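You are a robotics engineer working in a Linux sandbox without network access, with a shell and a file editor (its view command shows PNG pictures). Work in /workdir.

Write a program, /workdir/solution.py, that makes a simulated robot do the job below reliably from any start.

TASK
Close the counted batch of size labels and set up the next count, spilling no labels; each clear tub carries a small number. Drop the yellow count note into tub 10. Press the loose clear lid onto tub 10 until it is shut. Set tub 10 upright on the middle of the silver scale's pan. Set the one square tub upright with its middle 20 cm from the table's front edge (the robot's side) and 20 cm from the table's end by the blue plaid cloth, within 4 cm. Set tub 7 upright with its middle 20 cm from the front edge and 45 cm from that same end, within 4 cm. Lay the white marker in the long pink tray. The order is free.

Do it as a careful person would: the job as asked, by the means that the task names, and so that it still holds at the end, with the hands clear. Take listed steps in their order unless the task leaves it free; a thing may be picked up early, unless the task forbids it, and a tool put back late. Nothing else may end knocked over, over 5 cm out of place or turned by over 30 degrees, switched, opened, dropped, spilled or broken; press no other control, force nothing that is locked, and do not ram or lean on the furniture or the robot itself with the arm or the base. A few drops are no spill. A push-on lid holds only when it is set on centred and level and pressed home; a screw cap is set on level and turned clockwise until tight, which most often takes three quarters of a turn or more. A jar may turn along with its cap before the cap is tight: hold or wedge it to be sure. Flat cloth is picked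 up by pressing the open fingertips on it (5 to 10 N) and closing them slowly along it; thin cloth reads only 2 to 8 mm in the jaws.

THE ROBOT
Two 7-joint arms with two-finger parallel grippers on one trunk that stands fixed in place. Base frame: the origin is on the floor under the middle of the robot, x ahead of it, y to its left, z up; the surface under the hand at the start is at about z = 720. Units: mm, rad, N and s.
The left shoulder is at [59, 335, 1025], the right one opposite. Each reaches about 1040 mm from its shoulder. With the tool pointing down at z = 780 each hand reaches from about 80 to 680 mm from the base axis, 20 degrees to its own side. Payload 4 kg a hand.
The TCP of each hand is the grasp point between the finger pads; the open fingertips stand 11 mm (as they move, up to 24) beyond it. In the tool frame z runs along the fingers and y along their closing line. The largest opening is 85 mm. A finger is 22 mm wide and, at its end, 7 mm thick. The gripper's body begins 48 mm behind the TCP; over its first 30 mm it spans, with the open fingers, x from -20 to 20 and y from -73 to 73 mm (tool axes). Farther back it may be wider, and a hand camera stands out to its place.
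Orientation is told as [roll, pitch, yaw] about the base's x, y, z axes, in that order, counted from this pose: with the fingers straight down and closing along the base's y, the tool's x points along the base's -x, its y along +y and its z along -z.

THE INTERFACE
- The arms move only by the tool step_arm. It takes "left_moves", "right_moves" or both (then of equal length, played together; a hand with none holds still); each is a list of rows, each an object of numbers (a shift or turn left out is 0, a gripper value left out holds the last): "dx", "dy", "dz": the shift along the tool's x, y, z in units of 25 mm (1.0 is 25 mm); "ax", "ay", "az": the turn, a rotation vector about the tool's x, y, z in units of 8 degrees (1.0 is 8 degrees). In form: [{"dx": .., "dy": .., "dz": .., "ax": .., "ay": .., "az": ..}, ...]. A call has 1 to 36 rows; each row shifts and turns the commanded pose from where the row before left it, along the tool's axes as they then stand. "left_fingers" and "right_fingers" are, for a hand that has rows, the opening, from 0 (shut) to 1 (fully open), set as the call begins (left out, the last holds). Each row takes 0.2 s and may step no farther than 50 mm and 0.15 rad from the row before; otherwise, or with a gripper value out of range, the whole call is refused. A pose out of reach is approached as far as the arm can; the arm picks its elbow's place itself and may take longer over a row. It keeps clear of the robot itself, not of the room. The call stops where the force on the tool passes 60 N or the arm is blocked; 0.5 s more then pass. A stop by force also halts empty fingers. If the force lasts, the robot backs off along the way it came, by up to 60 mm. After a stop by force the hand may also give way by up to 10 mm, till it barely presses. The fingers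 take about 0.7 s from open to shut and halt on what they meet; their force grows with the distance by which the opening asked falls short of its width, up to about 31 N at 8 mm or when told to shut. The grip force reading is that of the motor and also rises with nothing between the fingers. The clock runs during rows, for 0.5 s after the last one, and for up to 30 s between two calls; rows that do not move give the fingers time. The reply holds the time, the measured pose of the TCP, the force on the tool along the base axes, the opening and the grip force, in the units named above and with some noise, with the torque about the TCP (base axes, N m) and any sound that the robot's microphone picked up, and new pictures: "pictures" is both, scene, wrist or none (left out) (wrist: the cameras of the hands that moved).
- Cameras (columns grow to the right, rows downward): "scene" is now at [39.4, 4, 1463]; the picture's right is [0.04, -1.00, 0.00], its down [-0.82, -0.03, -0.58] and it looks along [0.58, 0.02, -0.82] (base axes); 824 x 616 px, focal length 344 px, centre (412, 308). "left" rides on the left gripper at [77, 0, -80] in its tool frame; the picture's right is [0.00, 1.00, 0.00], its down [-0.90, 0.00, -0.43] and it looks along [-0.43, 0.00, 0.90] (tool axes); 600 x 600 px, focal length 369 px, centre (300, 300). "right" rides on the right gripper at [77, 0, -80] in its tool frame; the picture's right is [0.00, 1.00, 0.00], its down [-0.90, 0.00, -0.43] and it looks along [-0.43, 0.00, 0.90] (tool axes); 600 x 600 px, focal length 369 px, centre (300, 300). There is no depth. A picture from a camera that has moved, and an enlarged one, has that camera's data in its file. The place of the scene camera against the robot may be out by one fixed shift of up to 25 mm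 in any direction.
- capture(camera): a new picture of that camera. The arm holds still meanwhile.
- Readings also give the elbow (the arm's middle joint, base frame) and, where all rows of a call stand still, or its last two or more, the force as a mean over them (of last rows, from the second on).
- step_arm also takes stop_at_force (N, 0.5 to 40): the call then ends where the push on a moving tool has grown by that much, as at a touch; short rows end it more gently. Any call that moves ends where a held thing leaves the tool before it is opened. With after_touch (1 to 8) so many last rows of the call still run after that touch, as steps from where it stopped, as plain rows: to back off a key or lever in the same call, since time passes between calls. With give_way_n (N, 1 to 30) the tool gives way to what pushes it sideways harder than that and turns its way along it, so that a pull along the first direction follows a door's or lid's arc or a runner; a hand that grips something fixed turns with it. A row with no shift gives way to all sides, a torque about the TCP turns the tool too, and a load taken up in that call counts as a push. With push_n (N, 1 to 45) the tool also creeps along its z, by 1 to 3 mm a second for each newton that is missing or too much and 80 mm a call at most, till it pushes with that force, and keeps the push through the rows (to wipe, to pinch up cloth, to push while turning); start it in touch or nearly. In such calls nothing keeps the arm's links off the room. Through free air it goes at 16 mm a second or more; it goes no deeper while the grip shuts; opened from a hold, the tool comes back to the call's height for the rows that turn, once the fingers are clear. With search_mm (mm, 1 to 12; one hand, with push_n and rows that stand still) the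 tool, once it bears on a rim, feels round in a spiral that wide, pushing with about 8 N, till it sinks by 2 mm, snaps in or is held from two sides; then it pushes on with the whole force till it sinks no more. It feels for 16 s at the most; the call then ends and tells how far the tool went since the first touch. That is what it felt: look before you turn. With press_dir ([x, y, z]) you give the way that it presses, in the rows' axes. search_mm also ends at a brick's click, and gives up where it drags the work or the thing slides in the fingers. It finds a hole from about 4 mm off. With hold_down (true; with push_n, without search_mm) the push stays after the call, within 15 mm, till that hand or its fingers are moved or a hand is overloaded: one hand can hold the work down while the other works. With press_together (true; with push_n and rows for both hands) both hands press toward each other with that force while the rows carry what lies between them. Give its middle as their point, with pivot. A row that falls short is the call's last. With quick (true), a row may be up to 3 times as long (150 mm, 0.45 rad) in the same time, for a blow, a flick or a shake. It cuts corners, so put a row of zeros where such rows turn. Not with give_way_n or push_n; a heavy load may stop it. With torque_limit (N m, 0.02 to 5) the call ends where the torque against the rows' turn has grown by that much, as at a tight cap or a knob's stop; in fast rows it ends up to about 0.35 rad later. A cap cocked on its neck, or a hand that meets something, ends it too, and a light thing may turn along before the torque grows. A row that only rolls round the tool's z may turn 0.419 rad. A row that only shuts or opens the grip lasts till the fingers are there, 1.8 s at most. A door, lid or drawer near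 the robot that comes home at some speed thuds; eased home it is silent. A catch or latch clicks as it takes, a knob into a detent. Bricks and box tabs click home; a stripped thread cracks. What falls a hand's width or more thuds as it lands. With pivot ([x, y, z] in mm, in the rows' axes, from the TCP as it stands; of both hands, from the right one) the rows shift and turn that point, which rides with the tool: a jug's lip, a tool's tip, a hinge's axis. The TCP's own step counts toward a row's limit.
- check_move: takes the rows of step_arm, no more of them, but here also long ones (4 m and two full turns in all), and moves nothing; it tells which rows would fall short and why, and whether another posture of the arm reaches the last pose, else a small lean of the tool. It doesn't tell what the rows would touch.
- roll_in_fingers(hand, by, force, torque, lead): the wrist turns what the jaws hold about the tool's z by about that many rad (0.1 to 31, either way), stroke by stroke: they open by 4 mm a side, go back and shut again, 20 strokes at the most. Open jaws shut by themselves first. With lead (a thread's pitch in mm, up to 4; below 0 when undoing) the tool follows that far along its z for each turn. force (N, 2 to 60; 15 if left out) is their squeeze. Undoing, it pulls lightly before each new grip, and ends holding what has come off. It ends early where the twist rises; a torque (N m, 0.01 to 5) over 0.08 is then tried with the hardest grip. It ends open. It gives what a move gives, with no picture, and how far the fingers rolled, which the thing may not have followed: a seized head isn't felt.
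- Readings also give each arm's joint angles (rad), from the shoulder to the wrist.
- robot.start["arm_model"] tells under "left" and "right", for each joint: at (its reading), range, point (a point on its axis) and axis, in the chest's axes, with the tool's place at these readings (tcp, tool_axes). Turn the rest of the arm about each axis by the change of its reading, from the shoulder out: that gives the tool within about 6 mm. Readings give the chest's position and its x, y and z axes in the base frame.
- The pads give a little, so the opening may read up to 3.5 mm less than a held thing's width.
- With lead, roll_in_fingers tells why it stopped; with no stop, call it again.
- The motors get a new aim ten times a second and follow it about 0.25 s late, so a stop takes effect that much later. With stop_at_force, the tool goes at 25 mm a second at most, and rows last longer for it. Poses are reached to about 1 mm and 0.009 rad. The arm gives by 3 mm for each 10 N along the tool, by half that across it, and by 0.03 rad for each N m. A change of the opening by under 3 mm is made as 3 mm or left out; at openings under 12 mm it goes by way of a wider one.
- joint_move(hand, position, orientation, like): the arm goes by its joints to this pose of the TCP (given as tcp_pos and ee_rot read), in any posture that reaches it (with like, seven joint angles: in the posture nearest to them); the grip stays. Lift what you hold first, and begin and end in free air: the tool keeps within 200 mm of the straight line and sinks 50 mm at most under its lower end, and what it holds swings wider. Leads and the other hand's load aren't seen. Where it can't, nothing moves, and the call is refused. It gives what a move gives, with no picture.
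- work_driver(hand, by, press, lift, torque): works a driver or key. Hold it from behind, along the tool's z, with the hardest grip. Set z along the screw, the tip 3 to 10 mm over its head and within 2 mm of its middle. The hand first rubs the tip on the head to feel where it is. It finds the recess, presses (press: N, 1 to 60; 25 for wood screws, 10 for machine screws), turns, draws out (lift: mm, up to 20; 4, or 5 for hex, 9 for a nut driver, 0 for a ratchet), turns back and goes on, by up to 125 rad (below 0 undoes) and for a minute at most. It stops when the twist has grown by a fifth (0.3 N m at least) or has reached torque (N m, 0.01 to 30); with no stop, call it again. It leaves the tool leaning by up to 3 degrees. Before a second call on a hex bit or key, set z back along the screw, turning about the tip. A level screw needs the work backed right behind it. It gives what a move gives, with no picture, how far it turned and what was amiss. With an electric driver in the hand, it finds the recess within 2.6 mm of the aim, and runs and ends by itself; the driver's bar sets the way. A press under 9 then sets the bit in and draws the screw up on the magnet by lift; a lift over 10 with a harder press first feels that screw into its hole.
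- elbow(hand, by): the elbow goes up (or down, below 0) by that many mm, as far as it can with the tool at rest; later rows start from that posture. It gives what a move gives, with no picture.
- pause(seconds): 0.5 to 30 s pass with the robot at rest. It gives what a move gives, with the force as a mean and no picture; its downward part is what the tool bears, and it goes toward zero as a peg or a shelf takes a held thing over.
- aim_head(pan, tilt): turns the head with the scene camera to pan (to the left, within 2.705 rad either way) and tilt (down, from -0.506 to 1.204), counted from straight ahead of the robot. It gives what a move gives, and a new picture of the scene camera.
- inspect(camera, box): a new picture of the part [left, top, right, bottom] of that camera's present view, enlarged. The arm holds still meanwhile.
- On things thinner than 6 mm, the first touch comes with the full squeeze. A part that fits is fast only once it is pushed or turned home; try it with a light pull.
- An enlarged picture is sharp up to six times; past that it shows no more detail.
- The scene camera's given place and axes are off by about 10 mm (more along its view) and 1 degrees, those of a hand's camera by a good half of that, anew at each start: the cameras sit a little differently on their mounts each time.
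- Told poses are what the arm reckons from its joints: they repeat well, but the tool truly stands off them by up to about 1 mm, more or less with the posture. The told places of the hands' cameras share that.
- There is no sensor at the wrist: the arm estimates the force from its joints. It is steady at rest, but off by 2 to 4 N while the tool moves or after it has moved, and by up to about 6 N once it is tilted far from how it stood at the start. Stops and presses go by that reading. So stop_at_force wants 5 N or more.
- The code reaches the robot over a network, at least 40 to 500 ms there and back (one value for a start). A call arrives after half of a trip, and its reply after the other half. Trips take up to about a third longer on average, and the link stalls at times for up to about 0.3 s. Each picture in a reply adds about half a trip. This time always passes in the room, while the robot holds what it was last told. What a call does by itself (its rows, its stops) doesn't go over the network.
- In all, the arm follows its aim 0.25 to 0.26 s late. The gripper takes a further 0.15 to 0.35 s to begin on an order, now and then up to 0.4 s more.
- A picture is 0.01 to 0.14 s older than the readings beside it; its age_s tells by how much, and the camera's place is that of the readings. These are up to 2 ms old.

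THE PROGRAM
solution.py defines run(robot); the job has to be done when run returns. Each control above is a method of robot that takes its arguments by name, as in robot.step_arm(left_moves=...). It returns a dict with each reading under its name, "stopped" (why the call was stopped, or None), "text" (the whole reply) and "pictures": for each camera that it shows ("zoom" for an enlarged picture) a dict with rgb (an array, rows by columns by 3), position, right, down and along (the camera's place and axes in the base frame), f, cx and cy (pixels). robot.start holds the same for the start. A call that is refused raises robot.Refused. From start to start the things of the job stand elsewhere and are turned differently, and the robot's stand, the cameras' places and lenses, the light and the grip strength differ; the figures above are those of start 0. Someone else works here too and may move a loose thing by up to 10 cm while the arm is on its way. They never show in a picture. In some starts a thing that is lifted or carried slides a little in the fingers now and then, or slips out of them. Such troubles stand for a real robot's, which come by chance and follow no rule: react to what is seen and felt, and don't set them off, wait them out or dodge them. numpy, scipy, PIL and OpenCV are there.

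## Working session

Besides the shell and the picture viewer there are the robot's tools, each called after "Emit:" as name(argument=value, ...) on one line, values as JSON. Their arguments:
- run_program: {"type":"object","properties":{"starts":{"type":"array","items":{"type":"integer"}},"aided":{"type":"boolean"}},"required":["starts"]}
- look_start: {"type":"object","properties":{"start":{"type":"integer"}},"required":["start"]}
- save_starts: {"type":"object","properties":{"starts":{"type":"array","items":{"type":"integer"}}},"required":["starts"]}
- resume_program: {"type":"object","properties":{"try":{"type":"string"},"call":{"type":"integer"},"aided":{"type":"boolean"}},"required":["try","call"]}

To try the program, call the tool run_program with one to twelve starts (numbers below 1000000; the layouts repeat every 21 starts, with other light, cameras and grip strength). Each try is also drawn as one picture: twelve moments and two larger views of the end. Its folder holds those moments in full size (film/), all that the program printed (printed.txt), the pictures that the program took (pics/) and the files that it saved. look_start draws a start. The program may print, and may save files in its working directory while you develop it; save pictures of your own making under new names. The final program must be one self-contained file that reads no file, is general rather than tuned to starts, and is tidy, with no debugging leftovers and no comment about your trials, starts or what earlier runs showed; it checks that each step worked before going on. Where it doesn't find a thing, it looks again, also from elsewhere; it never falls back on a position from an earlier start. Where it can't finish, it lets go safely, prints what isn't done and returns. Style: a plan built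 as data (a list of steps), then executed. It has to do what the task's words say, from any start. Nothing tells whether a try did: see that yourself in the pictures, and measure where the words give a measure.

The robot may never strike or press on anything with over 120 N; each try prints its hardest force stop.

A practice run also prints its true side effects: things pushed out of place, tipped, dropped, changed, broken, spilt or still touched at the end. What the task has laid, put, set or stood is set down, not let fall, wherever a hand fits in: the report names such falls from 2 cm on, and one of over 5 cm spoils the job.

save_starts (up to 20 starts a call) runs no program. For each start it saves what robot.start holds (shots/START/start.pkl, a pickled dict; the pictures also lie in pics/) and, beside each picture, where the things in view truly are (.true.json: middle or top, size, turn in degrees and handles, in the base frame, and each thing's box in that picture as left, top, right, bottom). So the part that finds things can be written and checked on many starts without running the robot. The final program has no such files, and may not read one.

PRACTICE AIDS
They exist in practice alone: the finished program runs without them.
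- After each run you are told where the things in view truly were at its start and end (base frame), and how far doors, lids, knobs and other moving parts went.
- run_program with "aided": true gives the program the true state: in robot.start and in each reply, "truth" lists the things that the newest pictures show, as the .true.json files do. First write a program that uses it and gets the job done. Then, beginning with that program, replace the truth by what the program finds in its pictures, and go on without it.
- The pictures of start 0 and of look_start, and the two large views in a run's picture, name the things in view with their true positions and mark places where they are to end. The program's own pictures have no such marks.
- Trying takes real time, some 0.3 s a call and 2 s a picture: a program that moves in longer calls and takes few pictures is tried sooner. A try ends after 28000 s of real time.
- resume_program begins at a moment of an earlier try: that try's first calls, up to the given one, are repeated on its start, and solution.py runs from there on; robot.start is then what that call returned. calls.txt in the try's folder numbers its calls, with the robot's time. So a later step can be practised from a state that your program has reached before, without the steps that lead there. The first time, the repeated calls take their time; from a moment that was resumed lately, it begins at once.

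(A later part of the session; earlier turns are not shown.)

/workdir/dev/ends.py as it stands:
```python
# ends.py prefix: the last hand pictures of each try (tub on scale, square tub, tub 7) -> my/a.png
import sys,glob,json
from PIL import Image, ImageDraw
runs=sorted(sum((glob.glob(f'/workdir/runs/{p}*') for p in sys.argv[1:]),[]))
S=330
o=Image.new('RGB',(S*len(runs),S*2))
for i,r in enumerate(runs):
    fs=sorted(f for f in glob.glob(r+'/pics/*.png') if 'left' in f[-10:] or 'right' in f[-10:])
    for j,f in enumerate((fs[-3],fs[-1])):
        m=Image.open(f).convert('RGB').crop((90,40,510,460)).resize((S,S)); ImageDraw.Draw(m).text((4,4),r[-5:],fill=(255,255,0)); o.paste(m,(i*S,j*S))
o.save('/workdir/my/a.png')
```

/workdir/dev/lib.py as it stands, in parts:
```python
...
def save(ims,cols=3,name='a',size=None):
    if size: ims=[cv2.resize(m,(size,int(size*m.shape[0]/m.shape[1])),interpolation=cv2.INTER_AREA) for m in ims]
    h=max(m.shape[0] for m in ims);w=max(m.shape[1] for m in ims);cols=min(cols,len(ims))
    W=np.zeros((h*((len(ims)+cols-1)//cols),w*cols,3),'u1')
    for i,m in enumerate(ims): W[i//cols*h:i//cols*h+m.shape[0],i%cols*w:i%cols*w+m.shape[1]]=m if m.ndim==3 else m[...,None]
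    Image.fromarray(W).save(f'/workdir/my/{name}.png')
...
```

View /workdir/my/a.png

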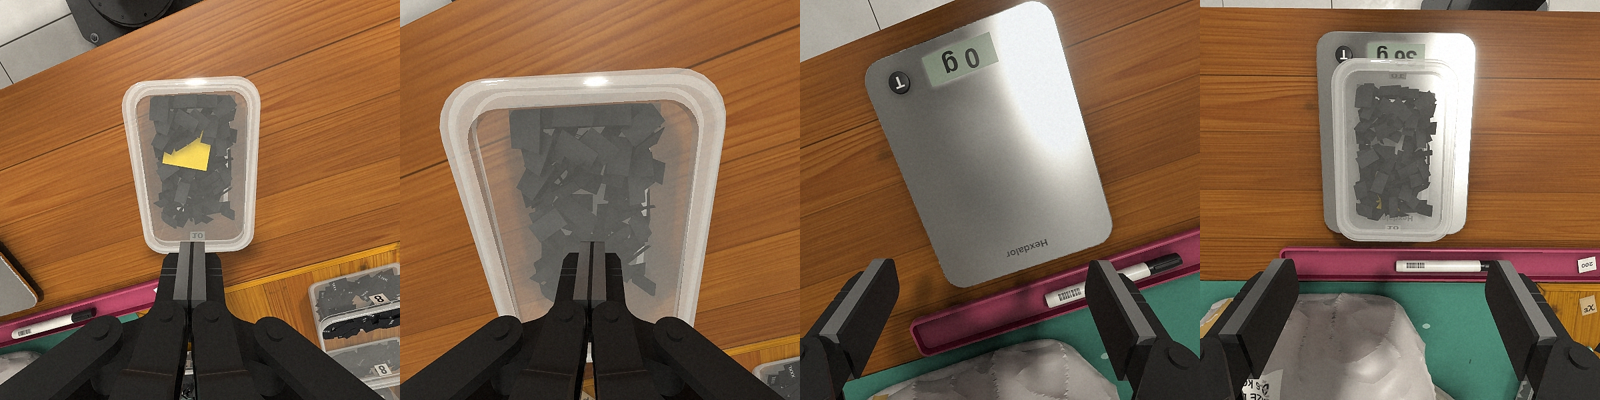

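Emit:
run_program(starts=[42014,42015,42016,42019,42018,42009])

```text
start 42014: the program ran to its end; ended at 658 s after 302 calls; force stops 0; side effects: none; picture: runs/089_start42014/film.png
truly, at the start (base frame, mm): count note middle [540.0, 260.0, 721.0], its own corners [[511.0, 273.0, 722.0], [526.0, 232.0, 722.0], [569.0, 247.0, 720.0], [554.0, 288.0, 720.0]], 100% lying open; number 10 tub middle [472.0, 47.0, 749.0], turned -92.0 degrees; kitchen scale pan top [488.0, -300.0, 738.0], turned -90.0 degrees; marker pen middle [734.0, 8.0, 727.0], turned -37.0 degrees; pen tray top [625.0, -235.0, 724.0], turned -90.0 degrees; number 7 tub middle [828.0, -84.0, 742.0], turned -101.0 degrees; work table top [715.0, -350.0, 720.0], turned -90.0 degrees; square number 8 tub middle [750.0, 206.0, 756.0], turned -90.0 degrees; tub lid middle [500.0, -120.0, 723.0], turned -90.0 degrees; long pink tray middle [625.0, -235.0, 725.0], turned -90.0 degrees; kitchen scale middle [470.0, -300.0, 729.0], turned -90.0 degrees; count slip middle [626.0, -53.0, 724.0], its own corners [[615.0, -45.0, 725.0], [620.0, -66.0, 725.0], [638.0, -62.0, 725.0], [633.0, -40.0, 725.0]], 100% lying open; tape tag middle [683.0, -40.0, 721.0], turned -72.0 degrees; kitchen scale tare button middle [384.0, -355.0, 739.0], slid to -0.0 (shut 0.0, open 2.0); eraser middle [754.0, -38.0, 723.0], turned -57.0 degrees; stray blank label middle [752.0, -8.0, 721.0], its own corners [[740.0, -15.0, 721.0], [752.0, -22.0, 721.0], [764.0, -1.0, 721.0], [751.0, 6.0, 721.0]], 100% lying open
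truly, at the end (base frame, mm): count note middle [539.0, -316.0, 763.0], its own corners [[523.0, -342.0, 755.0], [521.0, -300.0, 742.0], [556.0, -290.0, 769.0], [558.0, -332.0, 782.0]], 89% lying open; number 10 tub middle [488.0, -302.0, 767.0], turned -90.0 degrees; kitchen scale pan top [488.0, -300.0, 738.0], turned -90.0 degrees; marker pen middle [624.0, -236.0, 731.0], turned 0.0 degrees; pen tray top [625.0, -235.0, 724.0], turned -90.0 degrees; number 7 tub middle [533.0, 49.0, 742.0], turned -101.0 degrees; work table top [715.0, -350.0, 720.0], turned -90.0 degrees; square number 8 tub middle [535.0, 299.0, 756.0], turned -90.0 degrees; tub lid middle [488.0, -302.0, 796.0], turned -90.0 degrees; kitchen scale tare button middle [384.0, -355.0, 739.0], slid to -0.0 (shut 0.0, open 2.0); xxxl size label middle [503.0, 349.0, 728.0], its own corners [[493.0, 358.0, 726.0], [490.0, 345.0, 728.0], [513.0, 340.0, 729.0], [516.0, 353.0, 728.0]], 100% lying open; xxxl size label middle [522.0, 354.0, 729.0], its own corners [[509.0, 360.0, 729.0], [510.0, 346.0, 730.0], [534.0, 348.0, 729.0], [533.0, 362.0, 727.0]], 100% lying open; xxxl size label middle [486.0, 336.0, 727.0], its own corners [[491.0, 349.0, 725.0], [478.0, 347.0, 725.0], [481.0, 323.0, 727.0], [495.0, 325.0, 728.0]], 100% lying open; xxxl size label middle [507.0, 345.0, 727.0], its own corners [[519.0, 338.0, 728.0], [507.0, 331.0, 727.0], [495.0, 351.0, 726.0], [506.0, 359.0, 726.0]], 100% lying open; xxxl size label middle [493.0, 329.0, 730.0], its own corners [[497.0, 316.0, 731.0], [507.0, 326.0, 732.0], [490.0, 343.0, 728.0], [480.0, 333.0, 728.0]], 100% lying open; xxxl size label middle [507.0, 341.0, 726.0], its own corners [[495.0, 348.0, 726.0], [495.0, 334.0, 726.0], [519.0, 334.0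, 726.0], [519.0, 348.0, 726.0]], 100% lying open
truly, parts that move: kitchen scale tare button slides from 0 (shut) to 2 (open) mm: -0 at the start, -0 to -0 on the way, -0 at the end
All steps are done.

start 42015: the program ran to its end; ended at 632 s after 328 calls; force stops 0; side effects: none; picture: runs/089_start42015/film.png
truly, at the start (base frame, mm): count note middle [540.0, 310.0, 721.0], its own corners [[511.0, 323.0, 722.0], [526.0, 282.0, 722.0], [569.0, 297.0, 720.0], [554.0, 338.0, 720.0]], 100% lying open; number 10 tub middle [456.0, 86.0, 749.0], turned -79.0 degrees; kitchen scale pan top [488.0, -250.0, 738.0], turned -90.0 degrees; marker pen middle [734.0, 58.0, 727.0], turned -37.0 degrees; pen tray top [625.0, -185.0, 724.0], turned -90.0 degrees; number 7 tub middle [828.0, -34.0, 742.0], turned -101.0 degrees; square number 8 tub middle [750.0, 256.0, 756.0], turned -90.0 degrees; tub lid middle [500.0, -70.0, 723.0], turned -90.0 degrees; kitchen scale middle [470.0, -250.0, 729.0], turned -90.0 degrees; long pink tray middle [625.0, -185.0, 725.0], turned -90.0 degrees; count slip middle [626.0, -3.0, 724.0], its own corners [[615.0, 5.0, 725.0], [620.0, -16.0, 725.0], [638.0, -12.0, 725.0], [633.0, 10.0, 725.0]], 100% lying open; xxxl size label middle [698.0, 293.0, 727.0], its own corners [[703.0, 306.0, 725.0], [689.0, 304.0, 725.0], [692.0, 280.0, 727.0], [706.0, 282.0, 728.0]], 100% lying open; kitchen scale tare button middle [384.0, -305.0, 739.0], slid to -0.0 (shut 0.0, open 2.0); xxxl size label middle [705.0, 286.0, 730.0], its own corners [[709.0, 272.0, 731.0], [718.0, 282.0, 733.0], [702.0, 299.0, 728.0], [692.0, 289.0, 728.0]], 100% lying open; xxxl size label middle [700.0, 282.0, 726.0], its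 own corners [[712.0, 274.0, 726.0], [699.0, 269.0, 728.0], [689.0, 290.0, 725.0], [702.0, 296.0, 726.0]], 100% lying open; xxxl size label middle [714.0, 306.0, 728.0], its own corners [[703.0, 315.0, 727.0], [701.0, 301.0, 728.0], [724.0, 297.0, 729.0], [727.0, 310.0, 728.0]], 100% lying open
truly, at the end (base frame, mm): count note middle [421.0, -266.0, 765.0], its own corners [[419.0, -244.0, 788.0], [420.0, -288.0, 788.0], [425.0, -288.0, 742.0], [424.0, -244.0, 742.0]], 25% lying open; number 10 tub middle [488.0, -253.0, 767.0], turned -89.0 degrees; kitchen scale pan top [488.0, -250.0, 738.0], turned -90.0 degrees; marker pen middle [626.0, -190.0, 731.0], turned 0.0 degrees; pen tray top [625.0, -185.0, 724.0], turned -90.0 degrees; number 7 tub middle [533.0, 99.0, 742.0], turned -101.0 degrees; square number 8 tub middle [532.0, 349.0, 756.0], turned -90.0 degrees; xxxl size label middle [497.0, 398.0, 728.0], its own corners [[487.0, 408.0, 726.0], [484.0, 394.0, 728.0], [507.0, 389.0, 729.0], [510.0, 403.0, 728.0]], 100% lying open; xxxl size label middle [481.0, 385.0, 727.0], its own corners [[486.0, 398.0, 725.0], [472.0, 396.0, 725.0], [475.0, 372.0, 727.0], [489.0, 375.0, 728.0]], 100% lying open; xxxl size label middle [514.0, 403.0, 729.0], its own corners [[502.0, 409.0, 729.0], [503.0, 395.0, 730.0], [527.0, 397.0, 728.0], [526.0, 411.0, 727.0]], 100% lying open; xxxl size label middle [487.0, 379.0, 730.0], its own corners [[490.0, 366.0, 731.0], [500.0, 376.0, 732.0], [483.0, 393.0, 728.0], [473.0, 383.0, 728.0]], 100% lying open; xxxl size label middle [501.0, 394.0, 727.0], its own corners [[513.0, 388.0, 728.0], [501.0, 380.0, 727.0], [489.0, 400.0, 726.0], [500.0, 408.0, 726.0]], 100% lying open; xxxl size label middle [511.0, 389.0, 730.0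], its own corners [[524.0, 388.0, 730.0], [516.0, 376.0, 729.0], [497.0, 390.0, 731.0], [505.0, 402.0, 732.0]], 100% lying open; xxxl size label middle [501.0, 390.0, 726.0], its own corners [[489.0, 398.0, 726.0], [489.0, 384.0, 726.0], [513.0, 383.0, 726.0], [513.0, 397.0, 726.0]], 100% lying open; xxxl size label middle [483.0, 375.0, 726.0], its own corners [[495.0, 367.0, 726.0], [482.0, 361.0, 728.0], [472.0, 383.0, 725.0], [485.0, 389.0, 726.0]], 100% lying open; xxxl size label middle [496.0, 376.0, 729.0], its own corners [[505.0, 366.0, 729.0], [510.0, 379.0, 730.0], [487.0, 386.0, 728.0], [483.0, 373.0, 729.0]], 100% lying open
truly, parts that move: kitchen scale tare button slides from 0 (shut) to 2 (open) mm: -0 at the start, -0 to -0 on the way, -0 at the end
All steps are done.

start 42016: the program ran to its end; ended at 713 s after 315 calls; force stops 0; side effects: none; picture: runs/089_start42016/film.png
truly, at the start (base frame, mm): count note middle [540.0, 260.0, 721.0], its own corners [[511.0, 273.0, 722.0], [526.0, 232.0, 722.0], [569.0, 247.0, 720.0], [554.0, 288.0, 720.0]], 100% lying open; number 10 tub middle [473.0, 37.0, 749.0], turned -66.0 degrees; kitchen scale pan top [488.0, -300.0, 738.0], turned -90.0 degrees; marker pen middle [734.0, 8.0, 727.0], turned -37.0 degrees; pen tray top [625.0, -235.0, 724.0], turned -90.0 degrees; number 7 tub middle [828.0, -84.0, 742.0], turned -101.0 degrees; square number 8 tub middle [750.0, 206.0, 756.0], turned -90.0 degrees; tub lid middle [500.0, -120.0, 723.0], turned -90.0 degrees; long pink tray middle [625.0, -235.0, 725.0], turned -90.0 degrees; kitchen scale middle [470.0, -300.0, 729.0], turned -90.0 degrees; count slip middle [626.0, -53.0, 724.0], its own corners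 [[615.0, -45.0, 725.0], [620.0, -66.0, 725.0], [638.0, -62.0, 725.0], [633.0, -40.0, 725.0]], 100% lying open; tape tag middle [683.0, -40.0, 721.0], turned -72.0 degrees; kitchen scale tare button middle [384.0, -355.0, 739.0], slid to -0.0 (shut 0.0, open 2.0); eraser middle [754.0, -38.0, 723.0], turned -57.0 degrees; stray blank label middle [752.0, -8.0, 721.0], its own corners [[740.0, -15.0, 721.0], [752.0, -22.0, 721.0], [764.0, -1.0, 721.0], [751.0, 6.0, 721.0]], 100% lying open; xxxl size label middle [697.0, 243.0, 727.0], its own corners [[703.0, 256.0, 725.0], [689.0, 254.0, 725.0], [692.0, 230.0, 727.0], [706.0, 232.0, 728.0]], 100% lying open
truly, at the end (base frame, mm): count note middle [446.0, -318.0, 743.0], its own corners [[469.0, -340.0, 744.0], [469.0, -296.0, 744.0], [423.0, -296.0, 743.0], [423.0, -340.0, 743.0]], 100% lying open; number 10 tub middle [488.0, -302.0, 767.0], turned -90.0 degrees; kitchen scale pan top [488.0, -300.0, 738.0], turned -90.0 degrees; marker pen middle [625.0, -238.0, 731.0], turned 0.0 degrees; pen tray top [624.0, -235.0, 724.0], turned -90.0 degrees; number 7 tub middle [531.0, 49.0, 742.0], turned -101.0 degrees; square number 8 tub middle [533.0, 300.0, 756.0], turned -89.0 degrees; tub lid middle [488.0, -302.0, 795.0], turned -90.0 degrees; kitchen scale tare button middle [384.0, -355.0, 739.0], slid to -0.0 (shut 0.0, open 2.0); xxxl size label middle [497.0, 349.0, 728.0], its own corners [[486.0, 358.0, 727.0], [484.0, 344.0, 728.0], [507.0, 340.0, 729.0], [510.0, 354.0, 728.0]], 100% lying open; xxxl size label middle [514.0, 354.0, 729.0], its own corners [[501.0, 360.0, 729.0], [503.0, 346.0, 730.0], [526.0, 348.0, 728.0], [525.0, 362.0, 727.0]], 100% lying open; xxxl size label middle [480.0, 336.0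, 727.0], its own corners [[485.0, 349.0, 725.0], [472.0, 347.0, 725.0], [475.0, 323.0, 727.0], [489.0, 325.0, 728.0]], 100% lying open; xxxl size label middle [487.0, 330.0, 730.0], its own corners [[491.0, 316.0, 731.0], [500.0, 326.0, 732.0], [484.0, 343.0, 728.0], [474.0, 333.0, 728.0]], 100% lying open; xxxl size label middle [510.0, 340.0, 730.0], its own corners [[524.0, 339.0, 730.0], [516.0, 327.0, 729.0], [497.0, 341.0, 731.0], [504.0, 352.0, 732.0]], 100% lying open; xxxl size label middle [501.0, 341.0, 726.0], its own corners [[489.0, 348.0, 726.0], [489.0, 334.0, 726.0], [513.0, 334.0, 726.0], [513.0, 348.0, 726.0]], 100% lying open; xxxl size label middle [533.0, 351.0, 730.0], its own corners [[544.0, 359.0, 729.0], [532.0, 364.0, 726.0], [521.0, 343.0, 731.0], [534.0, 338.0, 734.0]], 100% lying open
truly, parts that move: kitchen scale tare button slides from 0 (shut) to 2 (open) mm: -0 at the start, -0 to -0 on the way, -0 at the end
All steps are done.

start 42019: the program ran to its end; ended at 1012 s after 542 calls; force stops 0; side effects: none; picture: runs/089_start42019/film.png
truly, at the start (base frame, mm): count note middle [540.0, 310.0, 721.0], its own corners [[511.0, 323.0, 722.0], [526.0, 282.0, 722.0], [569.0, 297.0, 720.0], [554.0, 338.0, 720.0]], 100% lying open; number 10 tub middle [465.0, 86.0, 749.0], turned -118.0 degrees; kitchen scale pan top [488.0, -250.0, 738.0], turned -90.0 degrees; marker pen middle [734.0, 58.0, 727.0], turned -37.0 degrees; pen tray top [625.0, -185.0, 724.0], turned -90.0 degrees; number 7 tub middle [828.0, -34.0, 742.0], turned -101.0 degrees; square number 8 tub middle [750.0, 256.0, 756.0], turned -90.0 degrees; tub lid middle [500.0, -70.0, 723.0], turned -90.0 degrees; kitchen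 scale middle [470.0, -250.0, 729.0], turned -90.0 degrees; long pink tray middle [625.0, -185.0, 725.0], turned -90.0 degrees; count slip middle [626.0, -3.0, 724.0], its own corners [[615.0, 5.0, 725.0], [620.0, -16.0, 725.0], [638.0, -12.0, 725.0], [633.0, 10.0, 725.0]], 100% lying open; kitchen scale tare button middle [384.0, -305.0, 739.0], slid to -0.0 (shut 0.0, open 2.0); tape tag middle [683.0, 10.0, 721.0], turned -72.0 degrees; xxxl size label middle [692.0, 232.0, 728.0], its own corners [[699.0, 244.0, 730.0], [686.0, 243.0, 725.0], [685.0, 220.0, 726.0], [698.0, 220.0, 733.0]], 100% lying open; xxxl size label middle [700.0, 264.0, 729.0], its own corners [[709.0, 274.0, 730.0], [695.0, 277.0, 729.0], [691.0, 253.0, 728.0], [704.0, 251.0, 730.0]], 100% lying open; xxxl size label middle [698.0, 293.0, 727.0], its own corners [[703.0, 306.0, 725.0], [689.0, 304.0, 725.0], [692.0, 280.0, 727.0], [706.0, 282.0, 728.0]], 100% lying open
truly, at the end (base frame, mm): number 10 tub middle [487.0, -252.0, 767.0], turned -89.0 degrees; kitchen scale pan top [488.0, -250.0, 738.0], turned -90.0 degrees; marker pen middle [624.0, -189.0, 731.0], turned -1.0 degrees; pen tray top [621.0, -185.0, 724.0], turned -90.0 degrees; number 7 tub middle [533.0, 99.0, 742.0], turned -101.0 degrees; square number 8 tub middle [531.0, 348.0, 756.0], turned -90.0 degrees; xxxl size label middle [498.0, 399.0, 728.0], its own corners [[488.0, 409.0, 727.0], [484.0, 395.0, 728.0], [508.0, 389.0, 729.0], [511.0, 403.0, 728.0]], 100% lying open; xxxl size label middle [479.0, 385.0, 727.0], its own corners [[484.0, 398.0, 725.0], [470.0, 395.0, 725.0], [474.0, 372.0, 727.0], [488.0, 374.0, 728.0]], 100% lying open; xxxl size label middle [514.0, 403.0, 729.0], its own corners [[502.0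, 410.0, 729.0], [502.0, 396.0, 730.0], [526.0, 395.0, 729.0], [526.0, 409.0, 727.0]], 100% lying open; xxxl size label middle [488.0, 379.0, 730.0], its own corners [[490.0, 366.0, 731.0], [501.0, 375.0, 731.0], [485.0, 393.0, 728.0], [475.0, 384.0, 728.0]], 100% lying open; xxxl size label middle [501.0, 394.0, 727.0], its own corners [[513.0, 387.0, 728.0], [500.0, 381.0, 727.0], [489.0, 402.0, 726.0], [502.0, 408.0, 726.0]], 100% lying open; xxxl size label middle [511.0, 393.0, 731.0], its own corners [[525.0, 390.0, 729.0], [515.0, 379.0, 729.0], [498.0, 396.0, 731.0], [507.0, 406.0, 732.0]], 100% lying open; xxxl size label middle [501.0, 390.0, 726.0], its own corners [[489.0, 398.0, 726.0], [489.0, 384.0, 726.0], [513.0, 383.0, 726.0], [513.0, 397.0, 726.0]], 100% lying open; xxxl size label middle [482.0, 375.0, 726.0], its own corners [[493.0, 367.0, 726.0], [480.0, 361.0, 728.0], [470.0, 383.0, 725.0], [483.0, 389.0, 726.0]], 100% lying open; xxxl size label middle [496.0, 377.0, 729.0], its own corners [[504.0, 366.0, 729.0], [509.0, 379.0, 730.0], [487.0, 387.0, 728.0], [482.0, 374.0, 729.0]], 100% lying open; xxxl size label middle [499.0, 375.0, 729.0], its own corners [[486.0, 370.0, 729.0], [497.0, 361.0, 729.0], [511.0, 380.0, 729.0], [500.0, 388.0, 729.0]], 100% lying open
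truly, parts that move: kitchen scale tare button slides from 0 (shut) to 2 (open) mm: -0 at the start, -0 to -0 on the way, -0 at the end
press the lid onto tub 10: what the right hand held has left its fingers
press the lid onto tub 10: tub 10 is no longer where it was
press the lid onto tub 10: tub 10 is no longer where it was
press the lid onto tub 10: tub 10 is no longer where it was
set tub 7 in its place: the place for tub 7 is taken
press the lid onto tub 10: tub 10 is no longer where it was
press the lid onto tub 10: the lid did not snap
All steps are done.

start 42018: the program ran to its end; ended at 672 s after 317 calls; force stops 0; side effects: none; picture: runs/089_start42018/film.png
truly, at the start (base frame, mm): count note middle [540.0, 310.0, 721.0], its own corners [[511.0, 323.0, 722.0], [526.0, 282.0, 722.0], [569.0, 297.0, 720.0], [554.0, 338.0, 720.0]], 100% lying open; number 10 tub middle [487.0, 102.0, 749.0], turned -87.0 degrees; kitchen scale pan top [488.0, -250.0, 738.0], turned -90.0 degrees; marker pen middle [734.0, 58.0, 727.0], turned -37.0 degrees; pen tray top [625.0, -185.0, 724.0], turned -90.0 degrees; number 7 tub middle [828.0, -34.0, 742.0], turned -101.0 degrees; square number 8 tub middle [750.0, 256.0, 756.0], turned -90.0 degrees; kitchen scale middle [470.0, -250.0, 729.0], turned -90.0 degrees; tub lid middle [500.0, -70.0, 723.0], turned -90.0 degrees; long pink tray middle [625.0, -185.0, 725.0], turned -90.0 degrees; kitchen scale tare button middle [384.0, -305.0, 739.0], slid to -0.0 (shut 0.0, open 2.0); count slip middle [626.0, -3.0, 724.0], its own corners [[615.0, 5.0, 725.0], [620.0, -16.0, 725.0], [638.0, -12.0, 725.0], [633.0, 10.0, 725.0]], 100% lying open; xxxl size label middle [692.0,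 232.0, 728.0], its own corners [[699.0, 244.0, 730.0], [686.0, 243.0, 725.0], [685.0, 220.0, 726.0], [698.0, 220.0, 733.0]], 100% lying open; xxxl size label middle [700.0, 264.0, 729.0], its own corners [[709.0, 274.0, 730.0], [695.0, 277.0, 729.0], [691.0, 253.0, 728.0], [704.0, 251.0, 730.0]], 100% lying open; xxxl size label middle [698.0, 224.0, 729.0], its own corners [[694.0, 237.0, 727.0], [707.0, 235.0, 731.0], [703.0, 211.0, 731.0], [690.0, 213.0, 728.0]], 100% lying open; xxxl size label middle [698.0, 293.0, 727.0], its own corners [[703.0, 306.0, 725.0], [689.0, 304.0, 725.0], [692.0, 280.0, 727.0], [706.0, 282.0, 728.0]], 100% lying open
truly, at the end (base frame, mm): count note middle [555.0, -258.0, 765.0], its own corners [[551.0, -280.0, 742.0], [559.0, -281.0, 786.0], [559.0, -235.0, 787.0], [552.0, -234.0, 744.0]], 20% lying open; number 10 tub middle [488.0, -251.0, 767.0], turned -88.0 degrees; marker pen middle [624.0, -189.0, 731.0], turned 0.0 degrees; pen tray top [623.0, -185.0, 724.0], turned -90.0 degrees; number 7 tub middle [534.0, 96.0, 742.0], turned -101.0 degrees; square number 8 tub middle [533.0, 349.0, 756.0], turned -90.0 degrees; xxxl size label middle [498.0, 399.0, 728.0], its own corners [[488.0, 408.0, 726.0], [485.0, 394.0, 728.0], [508.0, 390.0, 729.0], [511.0, 403.0, 728.0]], 100% lying open; xxxl size label middle [482.0, 386.0, 727.0], its own corners [[487.0, 399.0, 725.0], [473.0, 397.0, 725.0], [476.0, 373.0, 727.0], [490.0, 375.0, 728.0]], 100% lying open; xxxl size label middle [516.0, 403.0, 729.0], its own corners [[503.0, 410.0, 729.0], [504.0, 396.0, 730.0], [528.0, 397.0, 728.0], [527.0, 411.0, 727.0]], 100% lying open; xxxl size label middle [488.0, 379.0, 730.0], its own corners [[492.0, 366.0, 731.0], [502.0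, 376.0, 732.0], [485.0, 393.0, 728.0], [475.0, 383.0, 728.0]], 100% lying open; xxxl size label middle [511.0, 389.0, 730.0], its own corners [[525.0, 388.0, 730.0], [517.0, 377.0, 729.0], [498.0, 390.0, 731.0], [506.0, 402.0, 732.0]], 100% lying open; xxxl size label middle [502.0, 391.0, 726.0], its own corners [[490.0, 398.0, 726.0], [490.0, 384.0, 726.0], [514.0, 384.0, 726.0], [514.0, 398.0, 726.0]], 100% lying open; xxxl size label middle [485.0, 375.0, 726.0], its own corners [[496.0, 367.0, 726.0], [483.0, 361.0, 728.0], [473.0, 383.0, 725.0], [486.0, 389.0, 726.0]], 100% lying open; xxxl size label middle [497.0, 377.0, 729.0], its own corners [[507.0, 366.0, 729.0], [511.0, 380.0, 730.0], [488.0, 387.0, 728.0], [484.0, 373.0, 729.0]], 100% lying open; xxxl size label middle [501.0, 375.0, 728.0], its own corners [[488.0, 369.0, 729.0], [499.0, 361.0, 729.0], [513.0, 380.0, 729.0], [502.0, 388.0, 729.0]], 100% lying open; xxxl size label middle [534.0, 400.0, 730.0], its own corners [[546.0, 407.0, 729.0], [534.0, 413.0, 726.0], [522.0, 393.0, 730.0], [534.0, 386.0, 733.0]], 100% lying open
truly, parts that move: kitchen scale tare button slides from 0 (shut) to 2 (open) mm: -0 at the start, -0 to -0 on the way, -0 at the end
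All steps are done.

start 42009: the program ran to its end; ended at 568 s after 310 calls; force stops 0; side effects: none; picture: runs/089_start42009/film.png
truly, at the start (base frame, mm): count note middle [540.0, 210.0, 721.0], its own corners [[511.0, 223.0, 722.0], [526.0, 182.0, 722.0], [569.0, 197.0, 720.0], [554.0, 238.0, 720.0]], 100% lying open; number 10 tub middle [507.0, -11.0, 749.0], turned 4.0 degrees; kitchen scale pan top [488.0, -350.0, 738.0], turned -90.0 degrees; marker pen middle [734.0, -42.0, 727.0], turned -37.0 degrees; pen tray top [625.0, -285.0, 724.0], turned -90.0 degrees; number 7 tub middle [828.0, -134.0, 742.0], turned -101.0 degrees; square number 8 tub middle [750.0, 156.0, 756.0], turned -90.0 degrees; kitchen scale middle [470.0, -350.0, 729.0], turned -90.0 degrees; long pink tray middle [625.0, -285.0, 725.0], turned -90.0 degrees; tub lid middle [500.0, -170.0, 723.0], turned -90.0 degrees; kitchen scale tare button middle [384.0, -405.0, 739.0], slid to -0.0 (shut 0.0, open 2.0); filled mailing bag middle [720.0, -463.0, 765.0]; count slip middle [626.0, -103.0, 724.0], its own corners [[615.0, -95.0, 725.0], [620.0, -116.0, 725.0], [638.0, -112.0, 725.0], [633.0, -90.0, 725.0]], 100% lying open; tape tag middle [683.0, -90.0, 721.0], turned -72.0 degrees; sack of cloth offcuts middle [821.0, -424.0, 770.0], turned -90.0 degrees; eraser middle [754.0, -88.0, 723.0], turned -57.0 degrees
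truly, at the end (base frame, mm): count note middle [506.0, -417.0, 769.0], its own corners [[533.0, -421.0, 786.0], [490.0, -422.0, 796.0], [480.0, -415.0, 751.0], [523.0, -414.0, 742.0]], 30% lying open; number 10 tub middle [487.0, -350.0, 767.0], turned 1.0 degrees; kitchen scale pan top [488.0, -350.0, 738.0], turned -90.0 degrees; marker pen middle [626.0, -286.0, 731.0], turned 0.0 degrees; pen tray top [624.0, -285.0, 724.0], turned -90.0 degrees; number 7 tub middle [534.0, -3.0, 742.0], turned -102.0 degrees; square number 8 tub middle [534.0, 249.0, 756.0], turned -89.0 degrees; tub lid middle [486.0, -350.0, 796.0], turned 180.0 degrees; kitchen scale tare button middle [384.0, -405.0, 739.0], slid to -0.0 (shut 0.0, open 2.0); kitchen scale middle [470.0, -350.0, 729.0], turned -90.0 degrees; xxxl size label middle [498.0, 298.0, 728.0], its own corners [[488.0, 308.0, 726.0], [485.0, 294.0, 727.0], [508.0, 289.0, 729.0], [511.0, 303.0, 728.0]], 100% lying open; xxxl size label middle [516.0, 303.0, 729.0], its own corners [[503.0, 310.0, 729.0], [504.0, 296.0, 730.0], [528.0, 297.0, 728.0], [527.0, 311.0, 727.0]], 100% lying open; xxxl size label middle [502.0, 294.0, 727.0], its own corners [[514.0, 288.0, 728.0], [503.0, 280.0, 727.0], [490.0, 300.0, 726.0], [501.0, 308.0, 726.0]], 100% lying open; xxxl size label middle [482.0, 285.0, 727.0], its own corners [[487.0, 298.0, 725.0], [473.0, 296.0, 725.0], [477.0, 272.0, 727.0], [491.0, 275.0, 728.0]], 100% lying open; xxxl size label middle [512.0, 289.0, 730.0], its own corners [[525.0, 289.0, 730.0], [518.0, 277.0, 729.0], [498.0, 290.0, 731.0], [506.0, 302.0, 732.0]], 100% lying open; xxxl size label middle [488.0, 279.0, 730.0], its own corners [[492.0, 266.0, 731.0], [502.0, 276.0, 732.0], [485.0,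 293.0, 728.0], [475.0, 283.0, 728.0]], 100% lying open
truly, parts that move: kitchen scale tare button slides from 0 (shut) to 2 (open) mm: -0 at the start, -0 to -0 on the way, -0 at the end
All steps are done.
```

```bash
cd /workdir; python3 dev/ends.py 089; cp my/a.png my/b.png; ls runs/089_start42019/pics | grep png | sed 's/.png//' | tr '\n' ' '; awk '{printf "%s:%s ", $1, substr($4,1,3)}' runs/089_start42019/calls.txt | cut -c900-3800
```

```text
000_left 000_right 000_scene 005_left 009_left 013_left 016_left 020_left 023_left 027_right 030_right 035_right 038_right 042_right 045_right 048_right 051_right 060_left 083_right 085_right 090_left 092_left 093_zoom 097_left 103_left 114_left 129_left 136_left 138_left 140_left 143_left 145_left 147_left 153_left 156_left 159_left 165_right 180_right 185_left 189_left 201_left 203_left 205_left 218_right 222_left 226_left 238_left 250_right 255_left 259_left 270_left 280_left 283_left 300_left 303_left 307_left 308_zoom 311_right 313_right 317_right 322_left 326_left 337_left 349_right 353_left 358_left 369_left 378_left 380_left 383_left 385_left 387_left 392_left 395_left 409_left 412_left 414_left 416_left 418_left 425_left 428_left 440_left 450_left 452_left 454_left 456_left 458_left 460_left 466_left 469_left 480_left 482_left 484_left 486_left 488_left 496_right 500_left 504_right 520_right 523_right 525_right 527_right 529_right 531_right 533_right 535_right 537_right 539_right 543_right 545_right 548_left 552_left 557_left 573_left 576_right 578_right 583_right 585_right 588_left 591_left  127:ste 128:cap 129:ste 130:joi 131:cap 132:joi 133:joi 134:ste 135:ste 136:cap 137:ste 138:ste 139:ste 140:ste 141:ste 142:ste 143:ste 144:ste 145:ste 146:ste 147:ste 148:ste 149:ste 150:cap 151:ste 152:joi 153:joi 154:cap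 155:joi 156:ste 157:ste 158:cap 159:ste 160:ste 161:ste 162:ste 163:ste 164:ste 165:ste 166:ste 167:ste 168:ste 169:cap 170:ste 171:cap 172:ste 173:cap 174:ste 175:ste 176:ste 177:ste 178:ste 179:ste 180:joi 181:ste 182:joi 183:ste 184:cap 185:ste 186:joi 187:joi 188:cap 189:joi 190:ste 191:ste 192:cap 193:ste 194:ste 195:ste 196:ste 197:ste 198:ste 199:ste 200:ste 201:ste 202:ste 203:cap 204:ste 205:ste 206:ste 207:ste 208:ste 209:ste 210:joi 211:ste 212:joi 213:ste 214:cap 215:ste 216:joi 217:joi 218:cap 219:joi 220:ste 221:ste 222:cap 223:ste 224:ste 225:ste 226:ste 227:ste 228:ste 229:ste 230:ste 231:ste 232:ste 233:cap 234:ste 235:ste 236:ste 237:ste 238:ste 239:ste 240:joi 241:ste 242:cap 243:ste 244:ste 245:cap 246:ste 247:ste 248:ste 249:ste 250:ste 251:ste 252:ste 253:ste 254:ste 255:ste 256:ste 257:ste 258:ste 259:joi 260:ste 261:cap 262:joi 263:ste 264:cap 265:ste 266:joi 267:cap 268:ins 269:joi 270:joi 271:cap 272:ste 273:cap 274:ste 275:joi 276:ste 277:cap 278:ste 279:joi 280:joi 281:cap 282:joi 283:ste 284:ste 285:cap 286:ste 287:ste 288:ste 289:ste 290:ste 291:ste 292:ste 293:ste 294:ste 295:ste 296:cap 297:ste 298:ste 299:ste 300:ste 301:ste 302:ste 303:joi 304:ste 305:joi 306:ste 307:cap 308:ste 309:joi 310:joi 311:cap 312:joi 313:ste 314:ste 315:cap 316:ste 317:ste 318:ste 319:ste 320:ste 321:ste 322:ste 323:ste 324:ste 325:ste 326:cap 327:ste 328:ste 329:ste 330:ste 331:ste 332:ste 333:ste 334:ste 335:cap 336:pau 337:cap 338:pau 339:cap 340:pau 341:cap 342:pau 343:cap 344:ste 345:ste 346:joi 347:ste 348:cap 349:ste 350:ste 351:cap 352:ste 353:ste 354:ste 355:ste 356:ste 357:ste 358:ste 359:ste 360:ste 361:ste 362:ste 363:ste 364:ste 365:cap 366:pau 367:cap 368:pau 369:cap 370:pau 371:cap 372:pau 373:cap 374:ste 375:ste 376:ste 377:ste 378:ste 379:ste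 380:cap 381:joi 382:ste 383:cap 384:ste 385:ste 386:ste 387:ste 388:ste 389:ste 390:ste 391:ste 392:ste 393:ste 394:cap 395:ste 396:ste 397:ste 398:ste 399:ste 400:ste 401:ste 402:ste 403:ste 404:cap 405:pau 406:cap 407:pau 408:cap 409:pau 410:cap 411:pau 412:cap 413:pau 414:cap 415:ste 416:ste 417:joi 418:ste 419:cap 420:ste 421:ste 422:cap 423:ste 424:ste 425:ste 426:ste 427:ste 428:ste 429:ste 430:ste 431:ste 432:ste 433:cap 434:pau 435:cap 436:pau 437:cap 438:pau 439:cap 440:pau 441:cap 442:ste 443:ste 444:joi 445:ste 446:joi 447:ste 448:cap 449:ste 450:joi 451:joi 452:cap 453:joi 454:joi 455:ste 456:cap 457:ste 458:ste 459:ste 460:ste 461:ste 462:ste 463:ste 464:ste 465:ste 466:ste 467:ste 468:ste 469:ste 470:ste 471:ste 472:cap 473:pau 474:cap 475:pau 476:cap 477:pau 478:cap 479:pau 480:cap 481:ste 482:cap 483:pau 484:cap 485:pau 486:cap 487:pau 488:cap 489:
```

View /workdir/my/b.png

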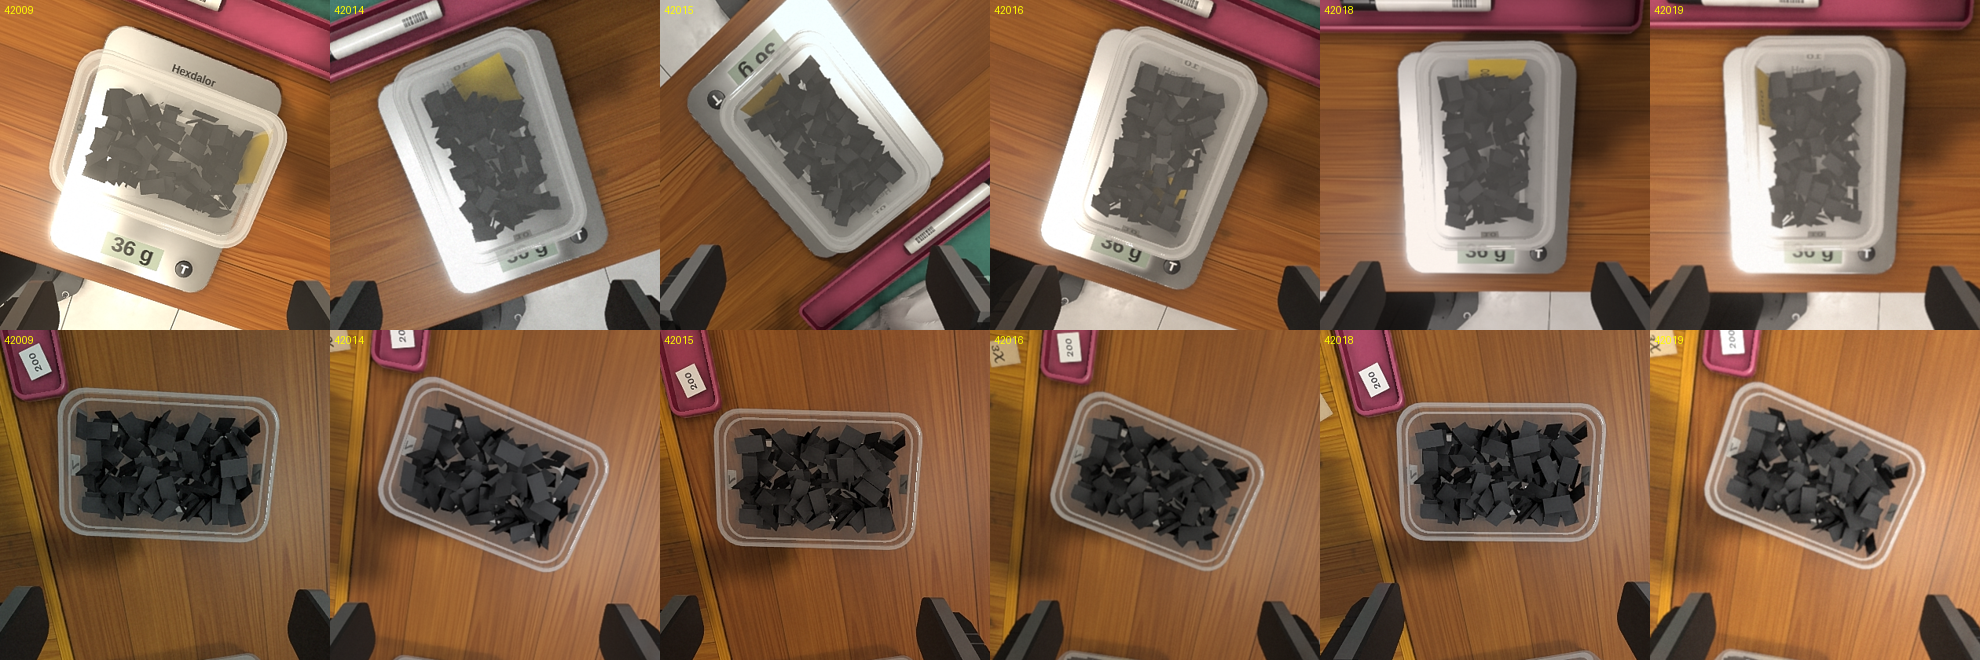

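```bash
cd /workdir && python3 - <<'EOF'
from PIL import Image, ImageDraw
fs=['180_right','185_left','201_left','205_left','238_left','337_left','369_left','378_left']
o=Image.new('RGB',(1920,960))
for i,f in enumerate(fs):
    m=Image.open(f'runs/089_start42019/pics/{f}.png').convert('RGB').resize((480,480)); ImageDraw.Draw(m).text((4,4),f,fill=(255,255,0)); o.paste(m,((i%4)*480,(i//4)*480))
o.save('my/a.png')
EOF
```

```text
(no output)
```

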